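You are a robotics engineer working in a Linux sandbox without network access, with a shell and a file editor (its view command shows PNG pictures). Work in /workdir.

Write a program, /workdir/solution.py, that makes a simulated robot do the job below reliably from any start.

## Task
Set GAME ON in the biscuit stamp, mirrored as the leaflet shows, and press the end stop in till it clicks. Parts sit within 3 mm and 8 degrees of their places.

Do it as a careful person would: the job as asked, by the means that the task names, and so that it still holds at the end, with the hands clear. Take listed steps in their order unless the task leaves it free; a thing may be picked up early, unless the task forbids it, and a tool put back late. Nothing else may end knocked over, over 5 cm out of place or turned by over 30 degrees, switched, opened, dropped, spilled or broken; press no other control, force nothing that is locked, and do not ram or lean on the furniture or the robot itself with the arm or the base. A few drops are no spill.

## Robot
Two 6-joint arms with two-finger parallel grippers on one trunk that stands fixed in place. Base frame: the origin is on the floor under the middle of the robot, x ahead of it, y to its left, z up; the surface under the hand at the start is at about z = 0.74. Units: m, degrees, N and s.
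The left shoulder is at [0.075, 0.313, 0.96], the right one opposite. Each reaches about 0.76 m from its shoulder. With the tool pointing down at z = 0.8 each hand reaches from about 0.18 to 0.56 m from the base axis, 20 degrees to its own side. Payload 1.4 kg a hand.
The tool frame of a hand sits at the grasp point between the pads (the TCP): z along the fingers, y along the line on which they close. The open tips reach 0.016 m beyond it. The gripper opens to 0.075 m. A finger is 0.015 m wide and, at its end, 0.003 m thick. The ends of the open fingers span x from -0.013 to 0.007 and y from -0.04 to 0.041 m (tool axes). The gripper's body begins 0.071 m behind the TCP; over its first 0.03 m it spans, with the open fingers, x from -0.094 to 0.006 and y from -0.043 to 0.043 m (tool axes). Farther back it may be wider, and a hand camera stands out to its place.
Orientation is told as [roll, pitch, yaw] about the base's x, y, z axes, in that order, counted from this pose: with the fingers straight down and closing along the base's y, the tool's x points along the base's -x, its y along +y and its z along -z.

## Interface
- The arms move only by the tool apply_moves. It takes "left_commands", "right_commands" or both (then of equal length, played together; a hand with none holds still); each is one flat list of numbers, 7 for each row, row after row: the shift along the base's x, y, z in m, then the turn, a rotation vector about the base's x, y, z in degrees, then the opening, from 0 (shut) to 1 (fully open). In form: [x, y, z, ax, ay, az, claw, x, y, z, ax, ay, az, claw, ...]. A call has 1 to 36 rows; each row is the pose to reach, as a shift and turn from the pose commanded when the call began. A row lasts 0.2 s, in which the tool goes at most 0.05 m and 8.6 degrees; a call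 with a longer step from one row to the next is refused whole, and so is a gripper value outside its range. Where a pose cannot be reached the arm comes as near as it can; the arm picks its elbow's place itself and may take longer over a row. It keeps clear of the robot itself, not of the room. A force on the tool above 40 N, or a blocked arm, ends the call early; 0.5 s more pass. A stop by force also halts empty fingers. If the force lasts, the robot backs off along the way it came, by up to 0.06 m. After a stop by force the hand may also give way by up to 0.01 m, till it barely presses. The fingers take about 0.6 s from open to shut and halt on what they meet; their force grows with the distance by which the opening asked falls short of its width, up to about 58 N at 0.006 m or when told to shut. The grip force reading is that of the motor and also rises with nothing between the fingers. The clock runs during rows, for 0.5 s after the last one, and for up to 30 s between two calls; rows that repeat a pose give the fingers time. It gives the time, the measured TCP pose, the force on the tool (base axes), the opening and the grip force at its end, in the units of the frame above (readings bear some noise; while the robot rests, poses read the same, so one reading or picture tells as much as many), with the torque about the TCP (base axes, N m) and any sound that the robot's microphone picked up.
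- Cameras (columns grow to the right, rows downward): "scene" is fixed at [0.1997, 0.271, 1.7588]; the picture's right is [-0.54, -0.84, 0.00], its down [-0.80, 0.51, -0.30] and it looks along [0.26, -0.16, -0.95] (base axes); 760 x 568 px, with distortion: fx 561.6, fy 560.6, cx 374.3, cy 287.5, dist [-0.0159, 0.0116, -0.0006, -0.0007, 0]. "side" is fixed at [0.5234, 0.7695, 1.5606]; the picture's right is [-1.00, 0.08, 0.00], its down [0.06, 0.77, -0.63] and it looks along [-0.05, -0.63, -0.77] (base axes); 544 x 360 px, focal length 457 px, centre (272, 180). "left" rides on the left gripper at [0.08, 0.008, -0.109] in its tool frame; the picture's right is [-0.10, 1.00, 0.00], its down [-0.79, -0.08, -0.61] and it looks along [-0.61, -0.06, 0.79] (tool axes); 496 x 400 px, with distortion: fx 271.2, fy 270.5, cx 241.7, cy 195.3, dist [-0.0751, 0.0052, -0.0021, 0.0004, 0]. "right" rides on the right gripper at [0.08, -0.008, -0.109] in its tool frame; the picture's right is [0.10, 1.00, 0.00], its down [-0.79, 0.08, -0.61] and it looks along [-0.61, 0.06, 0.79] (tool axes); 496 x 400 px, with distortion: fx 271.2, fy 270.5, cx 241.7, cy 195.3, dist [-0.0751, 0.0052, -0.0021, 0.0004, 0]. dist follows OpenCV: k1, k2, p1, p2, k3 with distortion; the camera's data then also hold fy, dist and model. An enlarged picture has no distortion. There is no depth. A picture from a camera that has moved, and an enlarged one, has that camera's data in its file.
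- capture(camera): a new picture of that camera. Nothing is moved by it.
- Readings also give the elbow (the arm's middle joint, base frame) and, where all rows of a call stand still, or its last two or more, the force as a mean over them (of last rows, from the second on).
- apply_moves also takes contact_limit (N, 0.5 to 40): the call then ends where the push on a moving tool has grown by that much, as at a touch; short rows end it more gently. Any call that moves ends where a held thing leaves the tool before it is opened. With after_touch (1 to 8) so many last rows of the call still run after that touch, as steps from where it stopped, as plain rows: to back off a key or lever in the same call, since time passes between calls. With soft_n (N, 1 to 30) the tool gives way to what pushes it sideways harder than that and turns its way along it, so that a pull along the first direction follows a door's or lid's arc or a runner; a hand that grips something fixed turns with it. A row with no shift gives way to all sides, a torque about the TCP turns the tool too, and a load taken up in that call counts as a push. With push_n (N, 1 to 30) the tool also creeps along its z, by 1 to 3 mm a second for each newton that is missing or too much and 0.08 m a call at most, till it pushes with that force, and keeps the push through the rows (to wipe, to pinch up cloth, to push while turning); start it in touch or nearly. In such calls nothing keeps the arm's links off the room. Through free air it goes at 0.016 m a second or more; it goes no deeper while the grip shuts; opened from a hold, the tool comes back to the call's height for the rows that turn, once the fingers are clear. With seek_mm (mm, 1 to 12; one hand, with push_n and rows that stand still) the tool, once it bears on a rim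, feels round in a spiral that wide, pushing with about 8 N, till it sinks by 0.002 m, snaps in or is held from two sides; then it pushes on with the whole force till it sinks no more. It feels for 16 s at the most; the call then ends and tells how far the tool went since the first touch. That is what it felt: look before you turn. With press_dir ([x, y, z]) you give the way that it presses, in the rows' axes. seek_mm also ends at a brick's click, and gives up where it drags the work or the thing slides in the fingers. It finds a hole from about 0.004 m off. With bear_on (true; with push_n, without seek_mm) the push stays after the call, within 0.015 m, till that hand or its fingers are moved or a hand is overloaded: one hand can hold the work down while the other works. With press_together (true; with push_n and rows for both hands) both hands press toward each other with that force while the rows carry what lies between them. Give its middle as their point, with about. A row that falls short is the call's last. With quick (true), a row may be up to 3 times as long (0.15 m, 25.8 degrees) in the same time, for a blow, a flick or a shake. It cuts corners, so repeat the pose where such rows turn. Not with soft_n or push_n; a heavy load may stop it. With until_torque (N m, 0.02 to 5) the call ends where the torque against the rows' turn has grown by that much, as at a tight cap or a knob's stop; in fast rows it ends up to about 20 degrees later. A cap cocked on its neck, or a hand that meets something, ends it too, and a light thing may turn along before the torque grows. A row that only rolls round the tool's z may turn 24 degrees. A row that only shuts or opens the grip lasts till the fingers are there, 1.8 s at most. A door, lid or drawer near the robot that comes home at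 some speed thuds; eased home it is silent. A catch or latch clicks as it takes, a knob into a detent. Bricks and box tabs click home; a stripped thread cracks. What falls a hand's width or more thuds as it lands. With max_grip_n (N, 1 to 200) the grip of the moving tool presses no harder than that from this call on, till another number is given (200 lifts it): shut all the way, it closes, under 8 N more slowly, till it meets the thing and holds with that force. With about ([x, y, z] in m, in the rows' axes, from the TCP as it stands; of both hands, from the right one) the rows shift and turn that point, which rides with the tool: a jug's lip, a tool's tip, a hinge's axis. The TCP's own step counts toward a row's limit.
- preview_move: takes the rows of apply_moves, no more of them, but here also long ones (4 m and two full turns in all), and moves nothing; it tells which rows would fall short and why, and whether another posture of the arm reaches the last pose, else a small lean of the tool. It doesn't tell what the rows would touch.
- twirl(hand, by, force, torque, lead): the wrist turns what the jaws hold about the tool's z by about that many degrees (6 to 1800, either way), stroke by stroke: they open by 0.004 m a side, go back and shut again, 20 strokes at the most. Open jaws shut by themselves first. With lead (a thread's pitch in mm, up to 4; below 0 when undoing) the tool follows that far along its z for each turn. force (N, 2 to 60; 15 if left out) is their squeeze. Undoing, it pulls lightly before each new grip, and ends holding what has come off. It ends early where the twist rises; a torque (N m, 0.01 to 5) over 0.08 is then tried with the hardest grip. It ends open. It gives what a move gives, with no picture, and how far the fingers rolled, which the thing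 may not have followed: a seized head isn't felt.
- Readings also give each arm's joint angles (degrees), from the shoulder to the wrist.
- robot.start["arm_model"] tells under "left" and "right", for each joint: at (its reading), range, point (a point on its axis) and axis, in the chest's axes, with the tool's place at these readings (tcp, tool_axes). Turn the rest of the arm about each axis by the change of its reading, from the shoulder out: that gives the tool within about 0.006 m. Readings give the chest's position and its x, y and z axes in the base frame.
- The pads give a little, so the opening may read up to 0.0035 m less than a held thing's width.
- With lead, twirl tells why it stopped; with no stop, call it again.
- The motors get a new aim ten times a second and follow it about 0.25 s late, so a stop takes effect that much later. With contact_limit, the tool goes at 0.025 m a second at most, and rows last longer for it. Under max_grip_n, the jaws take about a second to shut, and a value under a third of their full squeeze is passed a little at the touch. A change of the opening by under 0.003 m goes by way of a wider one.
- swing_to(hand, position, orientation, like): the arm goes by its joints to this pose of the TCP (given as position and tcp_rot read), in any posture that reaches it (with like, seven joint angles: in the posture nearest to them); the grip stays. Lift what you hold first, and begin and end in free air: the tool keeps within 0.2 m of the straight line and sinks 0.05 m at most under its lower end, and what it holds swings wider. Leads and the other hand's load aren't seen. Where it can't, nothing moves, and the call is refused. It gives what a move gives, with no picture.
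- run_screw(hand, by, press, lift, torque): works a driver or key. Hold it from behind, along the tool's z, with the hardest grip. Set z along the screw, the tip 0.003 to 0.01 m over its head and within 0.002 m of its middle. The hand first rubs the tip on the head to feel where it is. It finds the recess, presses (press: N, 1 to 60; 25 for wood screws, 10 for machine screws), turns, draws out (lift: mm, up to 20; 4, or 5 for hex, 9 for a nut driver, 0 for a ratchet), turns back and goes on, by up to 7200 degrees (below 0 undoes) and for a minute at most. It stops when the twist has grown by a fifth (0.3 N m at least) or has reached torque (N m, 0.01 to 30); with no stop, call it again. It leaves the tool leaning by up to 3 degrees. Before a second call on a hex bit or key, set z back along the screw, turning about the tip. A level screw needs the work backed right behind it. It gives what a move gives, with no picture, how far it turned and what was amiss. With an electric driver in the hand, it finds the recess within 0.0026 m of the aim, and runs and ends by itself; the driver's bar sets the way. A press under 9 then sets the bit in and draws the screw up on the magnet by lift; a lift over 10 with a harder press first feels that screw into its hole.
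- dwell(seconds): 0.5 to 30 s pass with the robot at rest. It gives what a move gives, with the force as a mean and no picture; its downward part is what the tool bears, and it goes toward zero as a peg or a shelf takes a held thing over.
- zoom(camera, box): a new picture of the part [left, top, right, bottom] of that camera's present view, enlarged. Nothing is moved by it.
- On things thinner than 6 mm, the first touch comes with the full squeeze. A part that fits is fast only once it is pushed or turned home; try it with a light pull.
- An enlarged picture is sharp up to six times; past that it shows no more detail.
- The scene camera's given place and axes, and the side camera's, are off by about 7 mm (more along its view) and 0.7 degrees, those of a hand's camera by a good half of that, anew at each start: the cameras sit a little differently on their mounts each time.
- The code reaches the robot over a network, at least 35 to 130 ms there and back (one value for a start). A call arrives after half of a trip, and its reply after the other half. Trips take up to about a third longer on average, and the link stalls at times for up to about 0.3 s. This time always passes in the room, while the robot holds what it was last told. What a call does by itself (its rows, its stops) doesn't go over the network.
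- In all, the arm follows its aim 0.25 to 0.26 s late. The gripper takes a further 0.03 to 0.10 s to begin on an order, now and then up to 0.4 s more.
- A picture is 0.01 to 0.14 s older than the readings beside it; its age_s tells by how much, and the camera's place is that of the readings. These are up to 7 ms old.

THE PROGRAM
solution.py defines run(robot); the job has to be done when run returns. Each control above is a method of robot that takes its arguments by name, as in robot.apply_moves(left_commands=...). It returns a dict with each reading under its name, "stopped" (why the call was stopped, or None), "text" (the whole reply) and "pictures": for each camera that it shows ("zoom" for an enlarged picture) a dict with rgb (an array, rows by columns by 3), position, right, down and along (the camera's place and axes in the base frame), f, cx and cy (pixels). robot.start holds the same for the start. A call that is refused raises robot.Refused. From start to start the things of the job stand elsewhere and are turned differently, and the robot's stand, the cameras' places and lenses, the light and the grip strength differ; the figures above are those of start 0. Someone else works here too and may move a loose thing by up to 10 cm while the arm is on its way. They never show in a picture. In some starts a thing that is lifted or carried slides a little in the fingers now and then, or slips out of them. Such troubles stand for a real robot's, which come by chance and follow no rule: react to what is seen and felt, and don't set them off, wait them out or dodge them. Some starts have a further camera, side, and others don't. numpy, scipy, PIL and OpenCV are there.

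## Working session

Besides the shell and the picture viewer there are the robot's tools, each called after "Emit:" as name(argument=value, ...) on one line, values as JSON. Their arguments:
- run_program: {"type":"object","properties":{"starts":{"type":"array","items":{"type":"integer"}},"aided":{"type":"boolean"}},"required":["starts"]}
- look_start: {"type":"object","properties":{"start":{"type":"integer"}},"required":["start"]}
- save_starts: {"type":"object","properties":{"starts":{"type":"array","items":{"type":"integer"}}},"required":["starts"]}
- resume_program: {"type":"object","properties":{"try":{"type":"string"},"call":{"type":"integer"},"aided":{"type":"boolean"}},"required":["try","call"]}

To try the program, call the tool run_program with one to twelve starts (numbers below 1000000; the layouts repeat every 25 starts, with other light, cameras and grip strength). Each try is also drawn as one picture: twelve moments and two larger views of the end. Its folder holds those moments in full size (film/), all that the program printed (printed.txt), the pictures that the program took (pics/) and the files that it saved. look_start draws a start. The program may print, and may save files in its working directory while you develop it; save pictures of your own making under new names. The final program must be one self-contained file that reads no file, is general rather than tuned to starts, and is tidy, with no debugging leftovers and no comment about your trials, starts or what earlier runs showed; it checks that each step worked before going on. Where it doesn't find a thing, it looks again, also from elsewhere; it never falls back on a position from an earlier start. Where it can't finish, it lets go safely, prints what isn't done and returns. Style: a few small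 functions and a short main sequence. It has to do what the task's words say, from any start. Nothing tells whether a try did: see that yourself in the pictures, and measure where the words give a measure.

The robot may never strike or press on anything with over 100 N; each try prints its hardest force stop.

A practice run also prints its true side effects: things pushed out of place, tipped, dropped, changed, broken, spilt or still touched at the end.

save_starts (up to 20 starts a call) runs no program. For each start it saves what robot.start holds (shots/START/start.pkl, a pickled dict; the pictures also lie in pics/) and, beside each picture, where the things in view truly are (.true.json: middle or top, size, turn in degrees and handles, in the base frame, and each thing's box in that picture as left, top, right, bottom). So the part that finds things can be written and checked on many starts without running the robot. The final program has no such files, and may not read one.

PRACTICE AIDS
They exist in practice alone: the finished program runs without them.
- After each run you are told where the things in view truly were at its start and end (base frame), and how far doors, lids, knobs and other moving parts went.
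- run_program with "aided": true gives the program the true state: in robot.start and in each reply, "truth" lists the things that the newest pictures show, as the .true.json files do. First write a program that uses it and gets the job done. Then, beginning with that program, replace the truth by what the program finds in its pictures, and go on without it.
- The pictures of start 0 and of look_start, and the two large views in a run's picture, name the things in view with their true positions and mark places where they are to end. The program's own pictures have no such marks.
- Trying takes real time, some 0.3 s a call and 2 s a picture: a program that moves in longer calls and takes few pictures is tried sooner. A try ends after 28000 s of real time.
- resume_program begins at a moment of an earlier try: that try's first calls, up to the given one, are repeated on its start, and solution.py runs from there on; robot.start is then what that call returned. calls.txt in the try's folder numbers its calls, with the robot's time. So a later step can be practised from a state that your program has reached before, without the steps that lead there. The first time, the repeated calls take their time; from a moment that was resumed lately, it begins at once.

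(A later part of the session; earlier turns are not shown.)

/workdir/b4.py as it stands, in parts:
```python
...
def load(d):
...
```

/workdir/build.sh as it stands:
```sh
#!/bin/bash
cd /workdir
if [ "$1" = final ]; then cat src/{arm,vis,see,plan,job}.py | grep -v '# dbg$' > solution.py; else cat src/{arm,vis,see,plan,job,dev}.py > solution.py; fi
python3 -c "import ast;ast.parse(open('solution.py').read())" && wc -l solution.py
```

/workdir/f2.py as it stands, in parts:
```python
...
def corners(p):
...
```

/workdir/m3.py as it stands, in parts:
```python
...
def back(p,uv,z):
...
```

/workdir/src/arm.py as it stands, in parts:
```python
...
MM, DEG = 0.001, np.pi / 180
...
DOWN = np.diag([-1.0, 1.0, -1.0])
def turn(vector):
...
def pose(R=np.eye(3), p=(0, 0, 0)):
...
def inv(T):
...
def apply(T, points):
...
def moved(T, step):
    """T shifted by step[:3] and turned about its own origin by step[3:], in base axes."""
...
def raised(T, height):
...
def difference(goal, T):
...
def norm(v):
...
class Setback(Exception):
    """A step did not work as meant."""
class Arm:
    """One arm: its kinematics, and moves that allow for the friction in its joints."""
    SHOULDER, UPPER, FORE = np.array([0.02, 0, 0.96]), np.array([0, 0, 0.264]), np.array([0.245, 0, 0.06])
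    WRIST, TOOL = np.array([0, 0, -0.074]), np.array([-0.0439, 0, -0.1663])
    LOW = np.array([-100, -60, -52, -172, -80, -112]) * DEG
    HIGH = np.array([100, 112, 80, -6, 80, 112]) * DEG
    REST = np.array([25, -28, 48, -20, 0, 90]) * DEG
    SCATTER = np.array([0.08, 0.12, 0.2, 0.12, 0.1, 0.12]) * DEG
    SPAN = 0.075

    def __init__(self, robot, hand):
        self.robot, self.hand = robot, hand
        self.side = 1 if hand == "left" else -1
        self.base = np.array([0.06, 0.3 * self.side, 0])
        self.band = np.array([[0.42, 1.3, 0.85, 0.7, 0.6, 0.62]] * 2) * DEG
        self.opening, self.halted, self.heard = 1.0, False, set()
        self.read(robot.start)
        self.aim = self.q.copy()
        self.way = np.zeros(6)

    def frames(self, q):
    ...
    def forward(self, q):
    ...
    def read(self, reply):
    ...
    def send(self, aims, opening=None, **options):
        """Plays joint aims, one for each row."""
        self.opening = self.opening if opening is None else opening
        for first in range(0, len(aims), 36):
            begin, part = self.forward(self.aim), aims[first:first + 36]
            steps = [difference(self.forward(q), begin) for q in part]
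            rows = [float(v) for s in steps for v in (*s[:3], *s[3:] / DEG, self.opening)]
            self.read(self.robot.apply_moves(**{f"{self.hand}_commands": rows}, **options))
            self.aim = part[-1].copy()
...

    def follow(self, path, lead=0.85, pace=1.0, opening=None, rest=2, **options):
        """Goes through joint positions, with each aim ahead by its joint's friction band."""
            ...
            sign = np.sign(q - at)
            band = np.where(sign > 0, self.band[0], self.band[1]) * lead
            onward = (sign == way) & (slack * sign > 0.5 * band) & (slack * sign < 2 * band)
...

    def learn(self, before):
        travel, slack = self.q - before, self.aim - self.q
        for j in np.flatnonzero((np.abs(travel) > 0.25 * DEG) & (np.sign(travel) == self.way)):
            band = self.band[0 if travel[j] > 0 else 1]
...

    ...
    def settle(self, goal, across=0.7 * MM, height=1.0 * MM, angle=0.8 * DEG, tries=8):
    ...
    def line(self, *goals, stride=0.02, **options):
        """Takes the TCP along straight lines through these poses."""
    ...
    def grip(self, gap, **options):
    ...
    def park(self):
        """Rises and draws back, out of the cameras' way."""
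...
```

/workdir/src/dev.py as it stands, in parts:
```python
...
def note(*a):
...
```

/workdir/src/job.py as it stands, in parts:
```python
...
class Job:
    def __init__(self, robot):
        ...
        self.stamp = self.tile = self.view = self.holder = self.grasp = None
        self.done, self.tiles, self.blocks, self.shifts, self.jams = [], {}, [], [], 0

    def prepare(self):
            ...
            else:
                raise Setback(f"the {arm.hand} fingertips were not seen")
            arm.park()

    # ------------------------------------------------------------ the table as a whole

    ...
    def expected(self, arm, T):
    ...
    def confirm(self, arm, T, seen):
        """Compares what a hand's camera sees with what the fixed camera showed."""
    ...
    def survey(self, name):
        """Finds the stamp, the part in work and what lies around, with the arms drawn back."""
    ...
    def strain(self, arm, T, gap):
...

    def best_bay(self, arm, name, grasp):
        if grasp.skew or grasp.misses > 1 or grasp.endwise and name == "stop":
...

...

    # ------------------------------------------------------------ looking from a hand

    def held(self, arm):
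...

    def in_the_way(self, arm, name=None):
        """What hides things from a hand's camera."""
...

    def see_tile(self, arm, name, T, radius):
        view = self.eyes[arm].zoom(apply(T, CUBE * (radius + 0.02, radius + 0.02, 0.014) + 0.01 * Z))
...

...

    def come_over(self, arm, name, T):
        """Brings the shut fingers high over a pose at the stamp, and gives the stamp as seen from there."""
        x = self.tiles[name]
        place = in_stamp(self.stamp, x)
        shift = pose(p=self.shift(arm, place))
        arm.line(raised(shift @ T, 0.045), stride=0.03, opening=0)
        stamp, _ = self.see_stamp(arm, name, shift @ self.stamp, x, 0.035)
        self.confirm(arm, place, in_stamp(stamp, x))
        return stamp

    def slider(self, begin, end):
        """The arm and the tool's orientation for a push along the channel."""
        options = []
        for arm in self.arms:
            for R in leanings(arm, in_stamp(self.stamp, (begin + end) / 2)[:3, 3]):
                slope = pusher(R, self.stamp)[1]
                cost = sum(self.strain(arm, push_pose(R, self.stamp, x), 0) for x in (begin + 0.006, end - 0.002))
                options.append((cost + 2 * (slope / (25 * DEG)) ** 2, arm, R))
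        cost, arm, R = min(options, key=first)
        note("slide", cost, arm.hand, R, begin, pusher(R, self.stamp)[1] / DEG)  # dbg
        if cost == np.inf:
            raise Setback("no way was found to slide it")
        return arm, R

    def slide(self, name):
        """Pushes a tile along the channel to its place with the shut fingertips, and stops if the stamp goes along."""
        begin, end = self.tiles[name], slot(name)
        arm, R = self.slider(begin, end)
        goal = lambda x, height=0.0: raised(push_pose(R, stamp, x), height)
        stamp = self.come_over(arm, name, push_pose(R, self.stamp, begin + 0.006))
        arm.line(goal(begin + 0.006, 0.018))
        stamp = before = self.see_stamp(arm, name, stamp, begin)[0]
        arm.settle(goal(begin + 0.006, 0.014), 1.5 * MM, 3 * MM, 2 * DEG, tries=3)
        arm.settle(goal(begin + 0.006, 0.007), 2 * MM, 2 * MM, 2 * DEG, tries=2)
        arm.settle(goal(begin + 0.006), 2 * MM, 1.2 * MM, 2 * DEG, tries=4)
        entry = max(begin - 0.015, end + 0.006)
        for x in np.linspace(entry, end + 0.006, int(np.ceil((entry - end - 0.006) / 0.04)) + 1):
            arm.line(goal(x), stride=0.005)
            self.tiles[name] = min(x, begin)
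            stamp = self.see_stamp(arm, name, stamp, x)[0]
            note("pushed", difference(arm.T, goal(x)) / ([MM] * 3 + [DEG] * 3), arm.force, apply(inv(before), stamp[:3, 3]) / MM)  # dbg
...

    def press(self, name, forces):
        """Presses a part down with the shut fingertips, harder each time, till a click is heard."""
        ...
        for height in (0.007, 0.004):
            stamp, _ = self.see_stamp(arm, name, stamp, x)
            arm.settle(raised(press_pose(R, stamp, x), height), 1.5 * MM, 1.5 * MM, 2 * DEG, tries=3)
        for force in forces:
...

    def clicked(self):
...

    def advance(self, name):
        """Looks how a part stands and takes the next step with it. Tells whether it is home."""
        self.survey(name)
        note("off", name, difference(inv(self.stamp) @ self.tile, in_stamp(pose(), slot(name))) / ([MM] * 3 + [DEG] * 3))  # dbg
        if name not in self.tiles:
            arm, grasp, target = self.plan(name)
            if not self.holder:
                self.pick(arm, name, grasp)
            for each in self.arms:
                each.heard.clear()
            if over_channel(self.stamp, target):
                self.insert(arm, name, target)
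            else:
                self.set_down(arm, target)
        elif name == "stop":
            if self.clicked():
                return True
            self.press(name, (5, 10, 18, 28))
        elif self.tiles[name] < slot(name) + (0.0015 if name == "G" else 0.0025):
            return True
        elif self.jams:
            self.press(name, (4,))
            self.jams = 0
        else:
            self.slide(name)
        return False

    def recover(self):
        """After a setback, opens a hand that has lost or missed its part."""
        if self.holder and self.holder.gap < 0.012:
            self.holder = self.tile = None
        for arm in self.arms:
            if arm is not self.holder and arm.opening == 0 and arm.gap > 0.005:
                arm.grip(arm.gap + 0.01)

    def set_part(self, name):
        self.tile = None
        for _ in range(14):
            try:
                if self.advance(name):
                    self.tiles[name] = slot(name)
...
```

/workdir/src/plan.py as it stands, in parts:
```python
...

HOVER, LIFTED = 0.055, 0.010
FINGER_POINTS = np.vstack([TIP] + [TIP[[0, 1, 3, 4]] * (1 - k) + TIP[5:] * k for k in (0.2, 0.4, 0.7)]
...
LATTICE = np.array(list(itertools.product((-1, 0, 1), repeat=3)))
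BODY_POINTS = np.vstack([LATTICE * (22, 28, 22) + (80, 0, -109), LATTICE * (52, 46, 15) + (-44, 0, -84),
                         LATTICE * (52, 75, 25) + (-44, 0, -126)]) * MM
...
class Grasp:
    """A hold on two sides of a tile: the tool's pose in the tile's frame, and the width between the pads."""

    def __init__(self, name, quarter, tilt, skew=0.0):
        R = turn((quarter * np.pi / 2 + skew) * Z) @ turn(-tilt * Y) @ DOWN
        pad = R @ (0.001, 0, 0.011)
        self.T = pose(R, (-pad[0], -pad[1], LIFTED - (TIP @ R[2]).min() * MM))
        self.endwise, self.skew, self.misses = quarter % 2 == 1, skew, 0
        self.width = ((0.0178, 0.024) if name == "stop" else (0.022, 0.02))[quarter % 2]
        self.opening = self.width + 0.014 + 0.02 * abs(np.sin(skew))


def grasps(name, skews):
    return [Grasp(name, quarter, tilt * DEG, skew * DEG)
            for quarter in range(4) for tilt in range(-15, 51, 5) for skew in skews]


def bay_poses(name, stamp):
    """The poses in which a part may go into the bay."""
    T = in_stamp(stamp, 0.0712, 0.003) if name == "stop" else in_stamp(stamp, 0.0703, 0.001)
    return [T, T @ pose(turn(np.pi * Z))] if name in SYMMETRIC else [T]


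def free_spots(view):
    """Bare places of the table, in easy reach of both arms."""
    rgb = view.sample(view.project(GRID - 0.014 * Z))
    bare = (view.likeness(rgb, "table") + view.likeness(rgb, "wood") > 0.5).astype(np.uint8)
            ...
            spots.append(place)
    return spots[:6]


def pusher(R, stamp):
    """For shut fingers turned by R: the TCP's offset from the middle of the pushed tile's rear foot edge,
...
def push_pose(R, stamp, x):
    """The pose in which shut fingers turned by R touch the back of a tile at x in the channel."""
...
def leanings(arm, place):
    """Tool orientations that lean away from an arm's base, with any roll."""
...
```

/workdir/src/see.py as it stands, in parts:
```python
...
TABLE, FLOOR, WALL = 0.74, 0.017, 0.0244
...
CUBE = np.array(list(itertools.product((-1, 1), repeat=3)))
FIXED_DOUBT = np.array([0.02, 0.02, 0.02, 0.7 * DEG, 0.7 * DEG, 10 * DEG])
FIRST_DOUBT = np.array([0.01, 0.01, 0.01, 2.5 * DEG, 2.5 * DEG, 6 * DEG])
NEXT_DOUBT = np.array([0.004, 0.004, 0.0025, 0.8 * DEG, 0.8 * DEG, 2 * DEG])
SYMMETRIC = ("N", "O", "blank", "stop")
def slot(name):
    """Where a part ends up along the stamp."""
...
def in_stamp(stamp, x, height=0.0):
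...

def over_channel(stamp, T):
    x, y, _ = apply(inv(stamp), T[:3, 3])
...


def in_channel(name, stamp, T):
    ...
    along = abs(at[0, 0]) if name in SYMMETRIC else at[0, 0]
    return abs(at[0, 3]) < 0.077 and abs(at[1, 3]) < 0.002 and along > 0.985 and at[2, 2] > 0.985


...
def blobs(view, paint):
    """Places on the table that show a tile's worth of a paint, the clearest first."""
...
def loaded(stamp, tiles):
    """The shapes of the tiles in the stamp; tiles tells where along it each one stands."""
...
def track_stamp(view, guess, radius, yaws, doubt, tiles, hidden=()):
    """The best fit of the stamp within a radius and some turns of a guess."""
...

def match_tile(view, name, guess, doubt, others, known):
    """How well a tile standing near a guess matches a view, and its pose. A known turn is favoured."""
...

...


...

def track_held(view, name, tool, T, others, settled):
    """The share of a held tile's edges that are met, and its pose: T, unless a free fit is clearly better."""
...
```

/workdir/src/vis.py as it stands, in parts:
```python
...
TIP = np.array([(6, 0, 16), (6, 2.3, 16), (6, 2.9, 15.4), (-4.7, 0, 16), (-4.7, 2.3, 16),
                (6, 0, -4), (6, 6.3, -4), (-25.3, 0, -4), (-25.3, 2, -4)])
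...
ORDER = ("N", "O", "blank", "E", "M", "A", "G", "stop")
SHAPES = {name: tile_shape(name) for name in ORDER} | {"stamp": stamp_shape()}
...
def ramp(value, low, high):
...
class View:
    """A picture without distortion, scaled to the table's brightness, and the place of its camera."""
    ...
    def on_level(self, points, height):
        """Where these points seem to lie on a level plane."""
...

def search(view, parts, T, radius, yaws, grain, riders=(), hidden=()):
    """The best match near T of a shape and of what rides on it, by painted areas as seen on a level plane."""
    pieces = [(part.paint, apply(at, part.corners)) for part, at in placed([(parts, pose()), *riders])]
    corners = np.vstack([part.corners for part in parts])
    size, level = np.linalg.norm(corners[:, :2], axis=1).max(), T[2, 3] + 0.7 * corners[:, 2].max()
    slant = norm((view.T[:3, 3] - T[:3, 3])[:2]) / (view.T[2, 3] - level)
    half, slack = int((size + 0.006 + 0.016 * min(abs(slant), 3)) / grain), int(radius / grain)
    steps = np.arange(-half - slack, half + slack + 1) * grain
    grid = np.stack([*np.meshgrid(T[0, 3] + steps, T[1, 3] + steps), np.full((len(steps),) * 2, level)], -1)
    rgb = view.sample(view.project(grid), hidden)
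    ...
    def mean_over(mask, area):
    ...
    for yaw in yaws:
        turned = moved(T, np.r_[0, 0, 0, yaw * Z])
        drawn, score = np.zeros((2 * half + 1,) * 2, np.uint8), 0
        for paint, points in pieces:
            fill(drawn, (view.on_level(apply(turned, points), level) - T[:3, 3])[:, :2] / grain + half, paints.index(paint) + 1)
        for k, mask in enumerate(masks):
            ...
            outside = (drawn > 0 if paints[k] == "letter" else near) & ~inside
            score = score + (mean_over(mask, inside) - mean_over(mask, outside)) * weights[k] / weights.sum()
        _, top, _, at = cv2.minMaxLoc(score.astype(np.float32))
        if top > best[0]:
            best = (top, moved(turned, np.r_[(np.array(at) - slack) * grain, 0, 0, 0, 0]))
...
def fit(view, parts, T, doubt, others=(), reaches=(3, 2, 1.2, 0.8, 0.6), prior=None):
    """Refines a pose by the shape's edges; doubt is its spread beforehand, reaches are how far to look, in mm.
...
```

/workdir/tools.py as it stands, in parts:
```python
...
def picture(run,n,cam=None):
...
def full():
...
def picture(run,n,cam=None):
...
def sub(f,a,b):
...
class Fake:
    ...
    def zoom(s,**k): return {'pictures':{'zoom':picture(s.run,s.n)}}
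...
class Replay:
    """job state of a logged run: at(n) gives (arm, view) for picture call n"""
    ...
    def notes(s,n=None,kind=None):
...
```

```bash
cd /workdir; export OMP_NUM_THREADS=1; python3 - <<'E'
from tools import *
# ---- arm
sub('arm','LOW = np.array([-100, -60, -52, -172, -80, -112])','LOW = np.array([-100, -60, -60, -172, -80, -112])')
sub('arm','self.band = np.array([[0.42, 1.3, 0.85, 0.7, 0.6, 0.62]] * 2) * DEG','self.band = np.array([[0.38, 1.15, 0.65, 0.7, 0.6, 0.58], [0.38, 1.55, 1.0, 0.7, 0.6, 0.58]]) * DEG')
sub('arm','''    def follow(self, path,''','''    def load(self, q):
        """How much each joint's friction band has grown: the shoulder's does with the reach."""
        return np.array([1, 0.25 + 2 * norm((self.frames(q)[2][3] - self.base)[:2]), 1, 1, 1, 1])

    def follow(self, path,''')
sub('arm','self.band[0], self.band[1]) * lead','self.band[0], self.band[1]) * self.load(q) * lead')
sub('arm','travel, slack = self.q - before, self.aim - self.q\n','travel, slack = self.q - before, (self.aim - self.q) / self.load(self.q)\n')
sub('arm','''        for first in range(0, len(aims), 36):
            begin, part = self.forward(self.aim), aims[first:first + 36]''','''        for row in range(0, len(aims), 36):
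            begin, part = self.forward(self.aim), aims[row:row + 36]''')
# ---- vis: search for any attitude
sub('vis','''    corners = np.vstack([part.corners for part in parts])
    size, level = np.linalg.norm(corners[:, :2], axis=1).max(), T[2, 3] + 0.7 * corners[:, 2].max()
    slant = norm((view.T[:3, 3] - T[:3, 3])[:2]) / (view.T[2, 3] - level)
''','''    corners = apply(T, corners_of(parts))
    middle = (corners.min(0) + corners.max(0)) / 2
    size, level = np.linalg.norm((corners - middle)[:, :2], axis=1).max(), middle[2] + 0.2 * np.ptp(corners[:, 2])
    slant = norm((view.T[:3, 3] - middle)[:2]) / (view.T[2, 3] - level)
    if T[:3, 2] @ (view.T[:3, 3] - middle) < 0:
        pieces.reverse()
''')
sub('vis','np.meshgrid(T[0, 3] + steps, T[1, 3] + steps)','np.meshgrid(middle[0] + steps, middle[1] + steps)')
sub('vis','''        turned = moved(T, np.r_[0, 0, 0, yaw * Z])
        drawn, score = np.zeros((2 * half + 1,) * 2, np.uint8), 0
''','''        turned = pose(turn(yaw * Z), middle) @ pose(p=-middle) @ T
        drawn, scores = np.zeros((2 * half + 1,) * 2, np.uint8), []
''')
sub('vis','level) - T[:3, 3])[:, :2] / grain + half','level) - middle)[:, :2] / grain + half')
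sub('vis','''            score = score + (mean_over(mask, inside) - mean_over(mask, outside)) * weights[k] / weights.sum()
        _, top, _, at = cv2.minMaxLoc(score.astype(np.float32))
''','''            scores.append(mean_over(mask, inside) - mean_over(mask, outside))
        areas = np.bincount(drawn.ravel(), minlength=len(masks) + 1)[1:]
        score = np.average(scores, axis=0, weights=weights * np.minimum(areas * (grain / 0.008) ** 2, 1) + 1e-6)
        _, top, _, at = cv2.minMaxLoc(score.astype(np.float32))
''')
sub('vis','''def search(view''','''def corners_of(parts):
    return np.vstack([part.corners for part in parts])


def search(view''')
# ---- plan
sub('plan','HOVER, LIFTED = 0.055, 0.010','HOVER, LIFTED = 0.055, 0.0108')
sub('plan','''np.vstack([LATTICE * (22, 28, 22) + (80, 0, -109), LATTICE''','''np.vstack([LATTICE * (15, 22, 15) @ turn(37 * DEG * Y) + (87, 0, -118),
                         LATTICE''')
sub('plan','''    """A hold on two sides of a tile: the tool's pose in the tile's frame, and the width between the pads."""

    def __init__(self, name, quarter, tilt, skew=0.0):
        R = turn((quarter * np.pi / 2 + skew) * Z) @ turn(-tilt * Y) @ DOWN
        pad = R @ (0.001, 0, 0.011)
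        self.T = pose(R, (-pad[0], -pad[1], LIFTED - (TIP @ R[2]).min() * MM))
        self.endwise, self.skew, self.misses = quarter % 2 == 1, skew, 0
        self.width = ((0.0178, 0.024) if name == "stop" else (0.022, 0.02))[quarter % 2]
        self.opening = self.width + 0.014 + 0.02 * abs(np.sin(skew))


def grasps(name, skews):
    return [Grasp(name, quarter, tilt * DEG, skew * DEG)
            for quarter in range(4) for tilt in range(-15, 51, 5) for skew in skews]
''','''    """A hold on two sides of a tile: the tool's pose in the tile's frame, and the width between the pads.
    A rough one, askew or on a fallen tile, serves only to bring the tile to a better spot."""

    def __init__(self, name, quarter, tilt, skew=0.0, fallen=False):
        R = turn((quarter * np.pi / 2 + skew) * Z) @ turn(-tilt * Y) @ DOWN
        pad = R @ (0.001, 0, 0.014 if fallen else 0.011)
        self.T = pose(R, (-pad[0], -pad[1], 0.0115 - pad[2] if fallen else LIFTED - (TIP @ R[2]).min() * MM))
        self.name, self.endwise, self.skew, self.rough, self.misses = name, quarter % 2 == 1, skew, fallen or skew != 0, 0
        self.width = ((0.0178, 0.024) if name == "stop" else (0.022, 0.02))[quarter % 2]
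        self.opening = (0.03 if fallen and not self.endwise else self.width) + 0.014 + 0.02 * abs(np.sin(skew))

    def lean(self):
        """How far the tile must lean when it is set down from this hold."""
        tilt = np.arctan2(-self.T[2, 0], -self.T[2, 2])
        return tilt - np.clip(tilt, -25 * DEG, 50 * DEG)

    def over(self, spot):
        """The tool's pose for setting the tile down on a spot."""
        return rested(self.name, spot, turn(self.lean() * self.T[:3, 1])) @ self.T


def grasps(name, skews=(0,), fallen=False):
    return [Grasp(name, quarter, tilt * DEG, skew * DEG, fallen) for quarter in range(4) for skew in skews
            for tilt in (range(-180, 180, 10) if fallen else range(-15, 56, 5))]
''')
sub('plan','''    T = in_stamp(stamp, 0.0712, 0.003) if name == "stop" else in_stamp(stamp, 0.0703, 0.001)''','''    T = in_stamp(stamp, 0.0712 if name == "stop" else 0.0703, 0.0035)''')
sub('plan','''def free_spots(view):
    """Bare places of the table, in easy reach of both arms."""''','''def free_spots(view):
    """Poses on bare places of the table, in easy reach of both arms."""''')
sub('plan','    return spots[:6]','    return [pose(turn(yaw * DEG * Z), spot) for spot in spots[:6] for yaw in range(0, 360, 20)]')
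# ---- see
sub('see','''def over_channel(''','''def rested(name, spot, R):
    """The pose of a tile that is turned over by R and lies on a spot."""
    lowest = (corners_of(SHAPES[name]) @ R[2]).min()
    return spot @ pose(R, (*-0.01 * R[:2, 2], -lowest))


def over_channel(''')
sub('see','''    return abs(at[0, 3]) < 0.077 and abs(at[1, 3]) < 0.002 and along > 0.985 and at[2, 2] > 0.985''',
'''    return np.all(np.abs(at[:3, 3] - FLOOR * Z) < (0.077, 0.002, 0.0045)) and along > 0.985 and at[2, 2] > 0.985''')
s=open('src/see.py').read(); a=s.index('def match_tile'); b=s.index('def track_held')
s=s[:a]+'''def match_tile(view, name, guess, doubt, others, known=False):
    """How well a tile lying near a guess matches a view, and its pose. A known turn is favoured."""
    def match(T, radius, yaw):
        score, T = search(view, SHAPES[name], T, radius, (yaw + np.arange(-8, 9, 4)) * DEG, 0.6 * MM)
        share, T = fit(view, SHAPES[name], T, doubt, others)
        return score + share, T

    score, T = match(guess, 0.012, 0) if known else (0, guess)
    if score > 1.2:
        return score + 0.4, T
    _, found = search(view, SHAPES[name], guess, 0.012, np.arange(0, 360, 7.5) * DEG, 0.6 * MM)
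    yaws = range(0, 180 if name in SYMMETRIC and guess[2, 2] > 0.9 else 360, 90)
    return max([(score + 0.4, T)] + [match(found, 0.006, yaw) for yaw in yaws], key=first)


def match_fallen(view, name, place, stamp, others):
    """The best match of a tile that has fallen over near a place, or onto the stamp."""
    turns = [turn(90 * DEG * Y), turn((119 if name == "stop" else 105) * DEG * X), turn(np.pi * Y)]
    spot = pose(p=view.on_level(place + 0.014 * Z, stamp[2, 3] + WALL + 0.014) - 0.014 * Z)
    if over_channel(stamp, spot):
        guesses = [rested(name, spot, R) for R in (np.eye(3), *turns)]
    else:
        guesses = [rested(name, pose(p=place), R) for R in turns]
    score, T = max((match_tile(view, name, guess, FALLEN_DOUBT, others) for guess in guesses), key=first)
    return score - 0.15, T


def find_tile(camera, name, stamp, tiles, last):
    """A tile's pose, on the table or in the stamp, or None. It is looked for first where it was left."""
    others = [(SHAPES["stamp"], stamp), *loaded(stamp, {other: x for other, x in tiles.items() if other != name})]
    guesses = [] if last is None else [last]
    for place in blobs(camera.wide, name)[:5]:
        higher = pose(stamp[:3, :3], camera.wide.on_level(place + 0.014 * Z, stamp[2, 3] + 0.031) - 0.014 * Z)
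        guess = higher if over_channel(stamp, higher) else pose(p=place)
        guesses += [guess] * (last is None or norm((guess - last)[:2, 3]) > 0.008)
    best, views = (0.9, None), []
    for guess in guesses:
        doubt = FIXED_DOUBT * (1, 1, 0.05 if over_channel(stamp, guess) else 0.2, 1, 1, 1)
        known = guess is last or name in tiles and over_channel(stamp, guess)
        views.append(camera.zoom(apply(guess, CUBE * 0.03)))
        match = match_tile(views[-1], name, guess, doubt, others, known)
        note("tile", camera.name, name, *match)  # dbg
        best = max(best, match, key=first)
        if best[0] > 1.6:
            return best[1]
    for view, guess in zip(views, guesses):
        place = view.on_level(guess[:3, 3] + 0.014 * Z, TABLE + 0.014) - 0.014 * Z
        match = match_fallen(view, name, place, stamp, others)
        note("fallen", camera.name, name, *match)  # dbg
        best = max(best, match, key=first)
    return best[1]


'''+s[b:]
open('src/see.py','w').write(s)
sub('see','''FIRST_DOUBT =''','''FALLEN_DOUBT = np.array([0.02, 0.02, 0.003, 5 * DEG, 5 * DEG, 10 * DEG])
FIRST_DOUBT =''')
E
python3 - <<'E'
s=open('/workdir/src/job.py').read()
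def between(a,b,new):
    global s
    i=s.index(a); j=s.index(b,i) if b else len(s); s=s[:i]+new+s[j:]
between('    def best_bay(','    # ------------------------------------------------------------ looking from a hand','''    def to_bay(self, arm, grasp):
        """The cost of putting a part into the bay from this hold, and its pose there."""
        if grasp.rough or grasp.misses > 1 or grasp.endwise and grasp.name == "stop":
            return np.inf, None
        return min(((self.strain(arm, T @ grasp.T, grasp.width + 0.008) + 0.3 * grasp.endwise, T)
                    for T in bay_poses(grasp.name, self.stamp)), key=first)

    def to_spot(self, arm, grasp, spot):
        return 0.3 * self.strain(arm, grasp.over(spot), grasp.opening)

    def to_grip(self, arm, grasp, T):
        return self.strain(arm, T @ grasp.T, grasp.opening) + abs(grasp.skew) / (10 * DEG) + abs(grasp.lean()) / (5 * DEG)

    def ranked(self, holds, cost):
        options = [(cost(arm, grasp), arm, grasp) for arm in self.arms for grasp in holds]
        return sorted((option for option in options if option[0] < np.inf), key=first)

    def plan(self, name):
        """The arm, the grasp and where to take the part: to the bay, or to a spot where it is gripped anew."""
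        starts = [(0, self.holder, self.grasp)] if self.holder else []
        for skews in ((0,), (-45, -30, -15, 0, 15, 30)):
            if not starts or starts[0][0] > 9:
                holds = grasps(name, skews[:1] if len(skews) == 1 else skews, self.tile[2, 2] < 0.9)
                starts = self.ranked(holds, lambda *way: self.to_grip(*way, self.tile))
        ends = self.ranked(grasps(name), lambda *way: self.to_bay(*way)[0])
        if not starts or not ends:
            raise Setback("it or the bay is out of reach")
        best = (np.inf,)
        for cost, arm, grasp in starts:
            more, T = self.to_bay(arm, grasp)
            best = min(best, (cost + more, arm, grasp, T), key=first)
        for spot in free_spots(self.view) if best[0] > starts[0][0] + ends[0][0] + 2 else ():
            onward = 2 + min(cost + self.to_grip(arm, grasp, spot) for cost, arm, grasp in ends[:8])
            for cost, arm, grasp in starts[:8] if onward + starts[0][0] < best[0] else ():
                best = min(best, (cost + self.to_spot(arm, grasp, spot) + onward, arm, grasp, spot), key=first)
        if best[0] == np.inf:
            raise Setback("no way was found to take it to the bay")
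        note("plan", name, best[0], best[1].hand, best[2].T, best[2].skew, best[3], over_channel(self.stamp, best[3]))  # dbg
        return best[1:]

'''.replace('skews[:1] if len(skews) == 1 else skews','skews'))
between('    def see_tile(','    def come_over(','''    def see_tile(self, arm, name, T, radius=0.0):
        """A loose tile's pose. A first look searches within radius; a later one may leave the pose as it is."""
        view = self.eyes[arm].zoom(apply(T, 0.01 * Z) + CUBE * (0.025 + radius, 0.025 + radius, 0.014))
        yaws, doubt = (np.arange(-12, 13, 4), FIRST_DOUBT) if radius else (np.zeros(1), NEXT_DOUBT)
        fingers = self.in_the_way(arm)
        score, found = search(view, SHAPES[name], T, radius or 0.01, yaws * DEG, 0.7 * MM, hidden=fingers)
        share, seen = max((fit(view, SHAPES[name], start, doubt, fingers, (5, 3, 2, 1.2, 0.8, 0.6)) for start in (found, T)), key=first)
        note("see_tile", name, share, seen, inv(arm.T) @ seen, score)  # dbg
        if share + score < (0.8 if radius else 0.3):
            raise Setback("it is not where it was seen")
        return seen if radius or share > 0.35 else T

    def see_stamp(self, arm, name, stamp, radius=0.0, whole=False):
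        """The stamp's pose and the view of it, or of its bay. A first look searches within radius;
        a later one may leave the pose as it is."""
        around = CUBE * (0.09 if whole else 0.05 + radius, 0.03 + radius, 0.012) + (0 if whole else 0.055, 0, 0.025)
        view = self.eyes[arm].zoom(np.vstack([apply(stamp, around), apply(arm.T, CUBE * 0.018 + 0.025 * Z)]))
        yaws, doubt = (np.arange(-8, 9, 2), FIRST_DOUBT) if radius else (np.arange(-2, 3, 2), NEXT_DOUBT)
        hidden = self.in_the_way(arm, name if self.holder else None)
        share, seen = track_stamp(view, stamp, radius or 0.014, yaws * DEG, doubt, self.tiles, hidden)
        note("see_stamp", share, seen)  # dbg
        if share < (0.55 if radius else 0.45 * self.clear_of(arm, stamp)):
            raise Setback("the stamp is not where it was seen")
        return seen if share > 0.45 else stamp, view

    def clear_of(self, arm, stamp):
        """Whether the held part, or else the fingertips, are well above the stamp's walls."""
        low = self.held(arm)[:3, 3] if self.holder else apply(arm.T, 0.016 * Z) - 0.012 * Z
        return apply(inv(stamp), low)[2] > WALL + 0.002

    def see_held(self, arm, name, view, behind=()):
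        """Checks how the part sits in the fingers."""
        if arm.gap < self.grasp.width - 0.005:
            raise Setback("it has slipped out of the fingers")
        share, T = track_held(view, name, arm.T, self.held(arm), [*self.in_the_way(arm), *behind], bool(behind))
        note("see_held", name, share, inv(arm.T) @ T, difference(inv(arm.T) @ T, inv(self.grasp.T)) / ([MM] * 3 + [DEG] * 3))  # dbg
        self.grasp.T = inv(T) @ arm.T
        if share < 0.2:
            self.grasp.misses += 1
            raise Setback("it has moved in the fingers")

    # ------------------------------------------------------------ the steps

    def pick(self, arm, name, grasp):
        T = self.expected(arm, self.tile)
        arm.line(raised(T @ grasp.T, HOVER), stride=0.03, opening=grasp.opening / arm.SPAN)
        T = self.see_tile(arm, name, T, 0.04)
        self.confirm(arm, self.tile, T)
        arm.line(raised(T @ grasp.T, 0.022))
        for _ in range(3):
            T = self.see_tile(arm, name, T)
            miss = difference(T @ grasp.T, arm.T)
            if norm(miss[:2]) < 0.003 and norm(miss[3:]) < 3 * DEG:
                break
            arm.settle(raised(T @ grasp.T, 0.017), 1.5 * MM, 3 * MM, 1.5 * DEG, tries=3)
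        arm.settle(raised(T @ grasp.T, 0.008), 2 * MM, 2 * MM, 2 * DEG, tries=2)
        arm.settle(T @ grasp.T, 2 * MM, 1.2 * MM, 2 * DEG, tries=5)
        at = inv(T) @ arm.T
        note("closing", inv(at), inv(grasp.T))  # dbg
        arm.grip(0, max_grip_n=15)
        note("gap", arm.gap / MM, grasp.width / MM)  # dbg
        if not -0.002 < arm.gap - grasp.width < (0.013 if grasp.rough else 0.0006):
            raise Setback("it was not gripped squarely")
        across = grasp.T[:3, 1]
        grasp.T[:3, 3] = at[:3, 3] - across * (across @ at[:3, 3])
        self.holder, self.grasp = arm, grasp
        arm.line(raised(arm.T, HOVER), stride=0.015)
        if not grasp.rough:
            self.see_held(arm, name, self.eyes[arm].zoom(apply(self.held(arm), CUBE * 0.025 + 0.01 * Z)))

    def let_go(self, arm):
        arm.grip(arm.gap + 0.013)
        self.holder = None
        arm.line(raised(arm.T, HOVER), stride=0.015)

    def set_down(self, arm, spot):
        T = pose(p=self.shift(arm, spot)) @ self.grasp.over(spot)
        arm.line(raised(T, HOVER))
        arm.line(raised(T, 0.012))
        arm.line(raised(T, -0.001), stride=0.003)
        self.tile = None if self.grasp.rough else spot
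        self.let_go(arm)

    def insert(self, arm, name, target):
        """Lowers the held part into the bay, steering it by the hand's camera. Once between the walls it is not lifted."""
        bay, stamp = inv(self.stamp) @ target, self.expected(arm, target) @ inv(target) @ self.stamp
        goal = lambda height: stamp @ pose(bay[:3, :3], (*bay[:2, 3], FLOOR + height)) @ self.grasp.T
        arm.line(goal(0.05))
        stamp, _ = self.see_stamp(arm, name, stamp, 0.035)
        self.confirm(arm, target, stamp @ bay)
        self.grasp.misses += 1
        arm.line(goal(0.022))
        for _ in range(14):
            stamp, view = self.see_stamp(arm, name, stamp)
            if self.clear_of(arm, stamp):
                self.see_held(arm, name, view, [(SHAPES["stamp"], stamp), *loaded(stamp, self.tiles)])
                if self.strain(arm, target @ self.grasp.T, arm.gap + 0.008) == np.inf:
                    raise Setback("it is held too low for the bay")
            miss = difference(inv(stamp) @ self.held(arm), bay)
            height = miss[2] + bay[2, 3] - FLOOR
            note("miss", miss / ([MM] * 3 + [DEG] * 3), height / MM)  # dbg
            if height < 0.0042:
                break
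            if height > 0.014:
                arm.settle(goal(0.0115), 0.9 * MM, 1.5 * MM, 1.5 * DEG, tries=4)
            elif abs(miss[0]) < 0.0018 and abs(miss[1]) < 0.0011 and norm(miss[3:]) < 3 * DEG:
                for lower in (0.007,) if height > 0.0095 else (0.004, 0.0015):
                    arm.settle(goal(lower), 1 * MM, 1.2 * MM, 2 * DEG, tries=2)
            else:
                arm.settle(goal(0.011 if height > 0.007 else height), 0.7 * MM, 1.5 * MM, 1.5 * DEG, tries=3)
        if apply(inv(stamp), self.held(arm)[:3, 3])[2] > WALL:
            raise Setback("it did not go into the bay")
        self.tiles[name] = bay[0, 3]
        self.let_go(arm)

''')
between('    def come_over(','    def press(','''    def come_over(self, arm, name, T):
        """Brings the shut fingers high over a pose at the stamp, and gives the stamp as seen from there."""
        x = self.tiles[name]
        place = in_stamp(self.stamp, x)
        shift = pose(p=self.shift(arm, place))
        arm.line(raised(shift @ T, 0.045), stride=0.03, opening=0)
        stamp, _ = self.see_stamp(arm, name, shift @ self.stamp, 0.035, whole=True)
        self.confirm(arm, place, in_stamp(stamp, x))
        return stamp

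    def slider(self, begin, end):
        """The arm and the tool's orientation for a push along the channel."""
        options = []
        for arm in self.arms:
            for R in leanings(arm, in_stamp(self.stamp, (begin + end) / 2)[:3, 3]):
                slope = pusher(R, self.stamp)[1]
                cost = sum(self.strain(arm, push_pose(R, self.stamp, x), 0) for x in (begin, end - 0.002))
                options.append((cost + 2 * (slope / (25 * DEG)) ** 2, arm, R))
        cost, arm, R = min(options, key=first)
        note("slide", cost, arm.hand, R, begin, pusher(R, self.stamp)[1] / DEG)  # dbg
        if cost == np.inf:
            raise Setback("no way was found to slide it")
        return arm, R

    def slide(self, name):
        """Pushes a tile along the channel to its place with the shut fingertips, and stops if the stamp goes along.
        A run-up in short steps takes up the play in the joints."""
        begin, end = self.tiles[name], slot(name)
        arm, R = self.slider(begin + 0.022, end)
        goal = lambda x, height=0.0: raised(push_pose(R, stamp, x), height + 0.0025 * ramp(x, 0.05, 0.06))
        look = lambda: self.see_stamp(arm, name, stamp, whole=True)[0]
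        stamp = self.come_over(arm, name, push_pose(R, self.stamp, begin + 0.022))
        arm.line(goal(begin + 0.022, 0.016))
        stamp = look()
        for height in (0.007, 0):
            arm.settle(goal(begin + 0.022, height), 3 * MM, 2 * MM, 2 * DEG, tries=2)
        for x in begin + np.array([0.018, 0.014, 0.01]):
            arm.line(goal(x), lead=1)
        stamp = before = look()
        note("run-up", difference(arm.T, goal(x)) / ([MM] * 3 + [DEG] * 3))  # dbg
        arm.settle(goal(x), 4 * MM, 2.5 * MM, 3 * DEG, tries=2)
        for x in [x for x in begin - np.array([-5, 1, 8, 16, 45, 80, 115]) * MM if x > end + 0.01] + [end + 0.006]:
            arm.line(goal(x), stride=0.005, lead=1)
            self.tiles[name] = min(x, begin)
            stamp = look() if x < begin - 0.005 else stamp
            note("pushed", x / MM, difference(arm.T, goal(x)) / ([MM] * 3 + [DEG] * 3), arm.force, apply(inv(before), stamp[:3, 3]) / MM)  # dbg
            if apply(inv(before), stamp[:3, 3])[0] < -0.009:
                self.jammed = True
                arm.line(raised(arm.T, HOVER), stride=0.01, lead=1)
                raise Setback("it jams in the channel")
        arm.line(goal(end - 0.0005), stride=0.004, lead=1)
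        for _ in range(3):
            if difference(goal(end), arm.T)[:3] @ stamp[:3, 0] > -0.3 * MM:
                break
            arm.settle(goal(end - 0.001), 0.6 * MM, 2 * MM, 3 * DEG, tries=1)
        note("pushed home", difference(arm.T, goal(end))[:3] @ stamp[:3, :3] / MM, arm.force)  # dbg
        self.tiles[name] = end
        arm.line(goal(end + 0.006, 0.004), goal(end + 0.006, HOVER), stride=0.01, lead=1)

''')
s=s.replace('stamp, _ = self.see_stamp(arm, name, stamp, x)\n','stamp, _ = self.see_stamp(arm, name, stamp, whole=x < 0.05)\n')
s=s.replace('self.done, self.tiles, self.blocks, self.shifts, self.jams = [], {}, [], [], 0','self.done, self.tiles, self.blocks, self.shifts, self.jammed = [], {}, [], [], False')
between('    def advance(',None,'''    def advance(self, name):
        """Looks how a part stands and takes the next step with it. Tells whether it is home."""
        self.survey(name)
        note("off", name, difference(inv(self.stamp) @ self.tile, in_stamp(pose(), slot(name))) / ([MM] * 3 + [DEG] * 3))  # dbg
        if name == "stop" and self.clicked() and over_channel(self.stamp, self.tile):
            return True
        if name not in self.tiles:
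            arm, grasp, target = self.plan(name)
            if not self.holder:
                self.pick(arm, name, grasp)
            for each in self.arms:
                each.heard.clear()
            if over_channel(self.stamp, target):
                self.insert(arm, name, target)
            else:
                self.set_down(arm, target)
        elif name == "stop":
            self.press(name, (5, 10, 18, 28))
        elif self.tiles[name] < slot(name) + (0.0015 if name == "G" else 0.0025):
            return True
        elif self.jammed:
            self.jammed = False
            self.press(name, (4,))
        else:
            self.slide(name)
        return False

    def recover(self):
        """After a setback, opens a hand that has lost or missed its part."""
        if self.holder and self.holder.gap < 0.012:
            self.holder = self.tile = None
        for arm in self.arms:
            if arm is not self.holder and arm.opening == 0 and arm.gap > 0.005:
                arm.grip(arm.gap + 0.01)

    def attempt(self, what, step, *arguments):
        """Takes a step and gives its result; after a setback it tells so and gives None."""
        try:
            return step(*arguments)
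        except (Setback, self.robot.Refused) as setback:
            print(f"{what}: {setback}")
            note("SETBACK", what, str(setback))  # dbg
            self.recover()

    def set_part(self, name):
        """Works on a part till it is home, and tells whether it is."""
        self.tile = None
        if any(self.attempt(name, self.advance, name) for _ in range(16)):
            self.tiles[name] = slot(name)
            self.done.append(name)
        return name in self.done

    def put_down(self):
        if self.holder:
            self.set_down(self.holder, min(free_spots(self.view), key=lambda spot: self.to_spot(self.holder, self.grasp, spot)))

    def finish(self):
        """Puts down what is still held and draws both hands back."""
        for _ in range(3):
            self.attempt("letting go", self.put_down)
        for arm in self.arms:
            self.attempt("drawing back", arm.park)


def run(robot):
    job = Job(robot)
    if job.attempt("start", job.prepare):
        for name in ORDER:
            if not job.set_part(name):
                break
    job.finish()
    missing = ORDER[len(job.done):]
    print("Not done: " + ", ".join(missing) if missing else "GAME ON is set and the end stop has clicked in.")
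''')
s=s.replace('''                raise Setback(f"the {arm.hand} fingertips were not seen")
            arm.park()
''','''                raise Setback(f"the {arm.hand} fingertips were not seen")
            arm.park()
        return True
''')
open('/workdir/src/job.py','w').write(s)
E
./build.sh; python3 t4.py; cat b1.py
```

```text
1301 solution.py
0 N:lx30(2.3) O:lx30(2.3) blank:ly35*(9.1) E:lx30(2.3) M:ly20*(5.1) A:lx30(2.3) G:lx5*(4.4) stop:ry35(4.6) 6
1 N:ry10(0.3) O:ly0(0.0) blank:ly30(3.4) E:ry25(1.5) M:ly0(0.0) A:ry10(0.4) G:ly10(0.2) stop:rx35*(5.5) 3
2 N:ly20(1.2) O:lx30(2.4) blank:ly20(0.9) E:lx15*(2.8) M:ly25*(4.9) A:lx20(1.4) G:ly15(0.5) stop:ry0*(2.5) 5
3 N:rx35(6.2) O:lx0*(2.4) blank:ry25(1.4) E:ry30(2.1) M:rx10(0.6) A:ry0*(2.4) G:ly0*(2.4) stop:ry10(0.6) 5
4 N:rx15(0.8) O:ry5(0.1) blank:ly0*(2.1) E:rx30(2.3) M:ry25(2.0) A:rx5(0.4) G:ly0*(2.1) stop:ry10(0.4) 5
5 N:ry25(1.7) O:ly15(0.5) blank:lx15(1.5) E:lx45*(15.8) M:ly35(4.2) A:rx10(0.5) G:ly15(0.5) stop:ry25(1.7) 3
6 N:ly30(2.5) O:ly15(0.8) blank:ly15(0.5) E:rx0*(2.1) M:ly15(0.5) A:ry30(2.0) G:ry20(1.0) stop:ry10(0.5) 3
7 N:ly20(1.3) O:ly20(1.3) blank:lx30(3.3) E:ry15*(3.0) M:ly20(2.4) A:rx0*(2.6) G:ly20(1.3) stop:ry20(1.2) 4
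8 N:ly5(0.2) O:ly15(3.7) blank:ly25(1.4) E:rx15(0.8) M:ly5(3.0) A:ry30(3.8) G:ly15*(3.6) stop:ly15(0.5) 2
9 N:rx25(2.2) O:lx30(2.7) blank:ly30(2.0) E:lx30(2.3) M:lx30(2.7) A:ry30(2.8) G:lx15(0.9) stop:ly20(0.9) 1
10 N:ry0(0.0) O:ly30(2.0) blank:lx15(1.7) E:ry5(0.1) M:ly25(1.8) A:ry5(0.1) G:lx0(0.3) stop:ry10(0.4) 2
11 N:rx25(2.6) O:ly10(0.4) blank:ly10(0.2) E:ry0(0.0) M:ry0(0.0) A:rx30*(3.9) G:ly0*(2.0) stop:ry10(0.6) 5
# benchmark: fixed-camera tile and stamp finding on logged zooms
from tools import *
import sys
from multiprocessing import Pool
g=full(); MM,DEG=g['MM'],g['DEG']; pose,turn,Z,inv,apply=[g[k] for k in('pose','turn','Z','inv','apply')]
def job(run):
    R=Replay(g,run); out=[]; L={e[1]:e for e in R.r.L if e[0] in('zoom','capture')}
    sv=R.notes(None,'survey')
    for x in R.notes(None,'tile'):
        n,cam,name=x[0],x[2],x[3]; s=[v for v in sv if v[0]>=n]
        if not s or cam!='scene' and n%2: continue
        stamp=s[0][3]; tr=[t for t in L[n][3].get('truth',[]) if NAMES.get(t['name'])==name]
        view=g['View'](picture(run,n)); T0=x[-1]
        # undo the camera's levelling by matching the stamp's height
        st=[t for k in L if k<=n for t in L[k][3].get('truth',[]) if t['name']=='biscuit stamp'][-1]
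        if not tr: continue
        tr=tr[0]; real=np.linalg.norm(T0[:2,3]-tr['centre'][:2])<0.03
        k=[e for e in R.notes(None,'stamp') if e[0]<=n and e[2]==cam][-1][0]
        done={o:g['slot'](o) for o in g['ORDER'][:g['ORDER'].index(name)]}
        if s[0][0]==n and real:
            sv_=g['View'](picture(run,k)); sh,stamp=g['track_stamp'](sv_,stamp,0.02,np.arange(-6,7,1.5)*DEG,g['FIXED_DOUBT'],done)
            T0=T0.copy(); T0[:3,3]=view.on_level(T0[:3,3],T0[2,3]+stamp[2,3]-0.74)
        else: sh=-1
        inch=g['over_channel'](stamp,T0)
        sc,T=g['match_tile'](view,name,pose(np.eye(3),T0[:3,3]+(0.003,-0.002,0)),g['FIXED_DOUBT']*(1,1,0.05 if inch else .2,1,1,1),[(g['SHAPES']['stamp'],stamp)]+g['loaded'](stamp,done),lambda T:g['in_channel'](name,stamp,T))
        per=180 if name in g['SYMMETRIC'] else 360
        dy=(np.arctan2(T[1,0],T[0,0])/DEG-tr['yaw']+per/2)%per-per/2
        rel=apply(inv(stamp),T[:3,3])[:2]; trel=(turn(-st['yaw']*DEG*Z)@(np.array(tr['centre'])-st['centre']))[:2]
        out.append((run[-7:],n,cam,name,real,inch,round(sh,2),round(sc,2),round(dy,1),((rel-trel)/MM).round(1) if inch and sh>0 else ''))
    return out
if __name__=='__main__':
    res=sum(Pool(4).map(job,sys.argv[1:]),[]); seen=set()
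    for r in res:
        key=(r[0],r[2],r[3],r[4],r[5],round(r[7],1))
        if key in seen: continue
        seen.add(key)
        if not r[4] and r[7]>0.8 or r[4] and (r[7]<1.4 or abs(r[8])>3 or 0<r[6]<0.7 or r[3]=='blank'): print(*r)
    print(len(res))
```

```bash
cd /workdir; export OMP_NUM_THREADS=1; cat > b1.py <<'E'
from tools import *
import sys,time
from multiprocessing import Pool
g=full(); globals().update(g)
def job(run):
    R=Replay(g,run); out=[]; sv=R.notes(None,'survey'); seen=set()
    for x in R.notes(None,'tile'):
        n,cam,name,old,T0=x[0],*x[2:]; s=[v for v in sv if v[0]==n]
        if not s: continue
        stamp=s[0][3]; inch=over_channel(stamp,T0)
        if (name,inch) in seen: continue
        seen.add((name,inch)); view=View(picture(run,n))
        done={o:slot(o) for o in ORDER[:ORDER.index(name)]}
        k=[e for e in R.notes(None,'stamp') if e[0]<=n and e[2]==cam][-1][0]
        sh,st=track_stamp(View(picture(run,k)),stamp,0.03,np.arange(-6,7,1.5)*DEG,FIXED_DOUBT,done)
        step=np.r_[view.T[:3,2]*(TABLE-st[2,3])/view.T[2,2],0,0,0]; view.T=moved(view.T,step); stamp=moved(st,step)
        others=[(SHAPES['stamp'],stamp)]+loaded(stamp,done); t=time.time()
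        sc,T=match_tile(view,name,pose(np.eye(3),T0[:3,3]+(0.003,-0.002,0)),FIXED_DOUBT*(1,1,0.05 if inch else .2,1,1,1),others)
        f,Tf=match_fallen(view,name,view.on_level(T0[:3,3]+.014*Z,TABLE+.014)-.014*Z,stamp,others)
        out.append('%s%s %.1f/%.1f/%.1f%s'%(name,'*'*int(inch),old,sc,f,'' if norm(difference(T,T0)[:2])<.003 and abs(T[:3,0]@T0[:3,0])>.99 else '!!'))
    return run+' '+'  '.join(out)+' t=%.1f'%(time.time()-t)
if __name__=='__main__':
    for r in Pool(2).map(job,sys.argv[1:]): print(r)
E
python3 b1.py 011_start25 011_start26 011_start30 011_start32
```

```text
011_start25 N 1.8/1.8/1.2  N* 2.0/1.6/1.4  O 1.5/1.6/1.0  O* 1.8/1.5/1.2  blank 1.8/1.8/1.3  blank* 1.8/0.6/1.0!!  E 1.8/1.8/1.0  E* 1.9/1.5/1.3  M 1.7/1.7/1.1  M* 1.9/1.5/1.3  A 1.4/1.5/1.0  A* 1.6/1.4/1.3  G 1.5/1.5/0.8  G* 2.0/1.6/1.4  stop 1.9/1.9/1.4 t=4.8
011_start26 N 1.7/1.7/1.1  N* 2.0/1.7/1.6  O 1.6/1.6/1.0  O* 2.0/1.7/1.6  blank 0.4/0.4/0.2!!  blank* 1.5/1.1/1.0  E 1.9/1.8/1.3  E* 2.1/1.8/1.6  M 1.3/1.3/0.9  M* 2.0/1.7/1.6  A 1.7/1.7/1.1 t=8.4
011_start30 N 1.7/1.7/0.7  N* 2.3/1.8/1.6  O 1.7/1.7/1.3  O* 2.2/1.8/1.6  blank 0.4/0.4/0.2!!  blank* 1.7/1.2/1.2  E 1.7/1.7/1.0 t=8.5
011_start32 N 1.7/1.6/1.1  N* 2.0/1.7/1.3  O 1.5/1.5/0.9  O* 2.1/1.6/1.3  blank 1.6/1.6/1.0  blank* 1.6/1.1/0.9  E 1.6/1.6/1.0  E* 2.2/1.8/1.4  M 1.7/1.7/1.4  M* 2.0/1.6/1.4  A 1.5/1.6/0.8 t=8.1
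```

```bash
cd /workdir; export OMP_NUM_THREADS=1; python3 - <<'E'
from tools import *
sub('see','''    best, views = (0.9, None), []
''','''    best, looks = (0.9, None), []
''')
sub('see','''        views.append(camera.zoom(apply(guess, CUBE * 0.03)))
        match = match_tile(views[-1], name, guess, doubt, others, known)
''','''        view = camera.zoom(apply(guess, CUBE * 0.03))
        match = match_tile(view, name, guess, doubt, others, known)
''')
sub('see','''        if best[0] > 1.6:
            return best[1]
    for view, guess in zip(views, guesses):
        place = view.on_level(guess[:3, 3] + 0.014 * Z, TABLE + 0.014) - 0.014 * Z
        match =''','''        looks.append((view, view.on_level(guess[:3, 3] + 0.014 * Z, TABLE + 0.014) - 0.014 * Z))
        if best[0] > 1.3:
            looks = looks[-1:] * bool(best[0] < 1.6)
            break
    for view, place in looks:
        match =''')
E
./build.sh
```

```text
1302 solution.py
```

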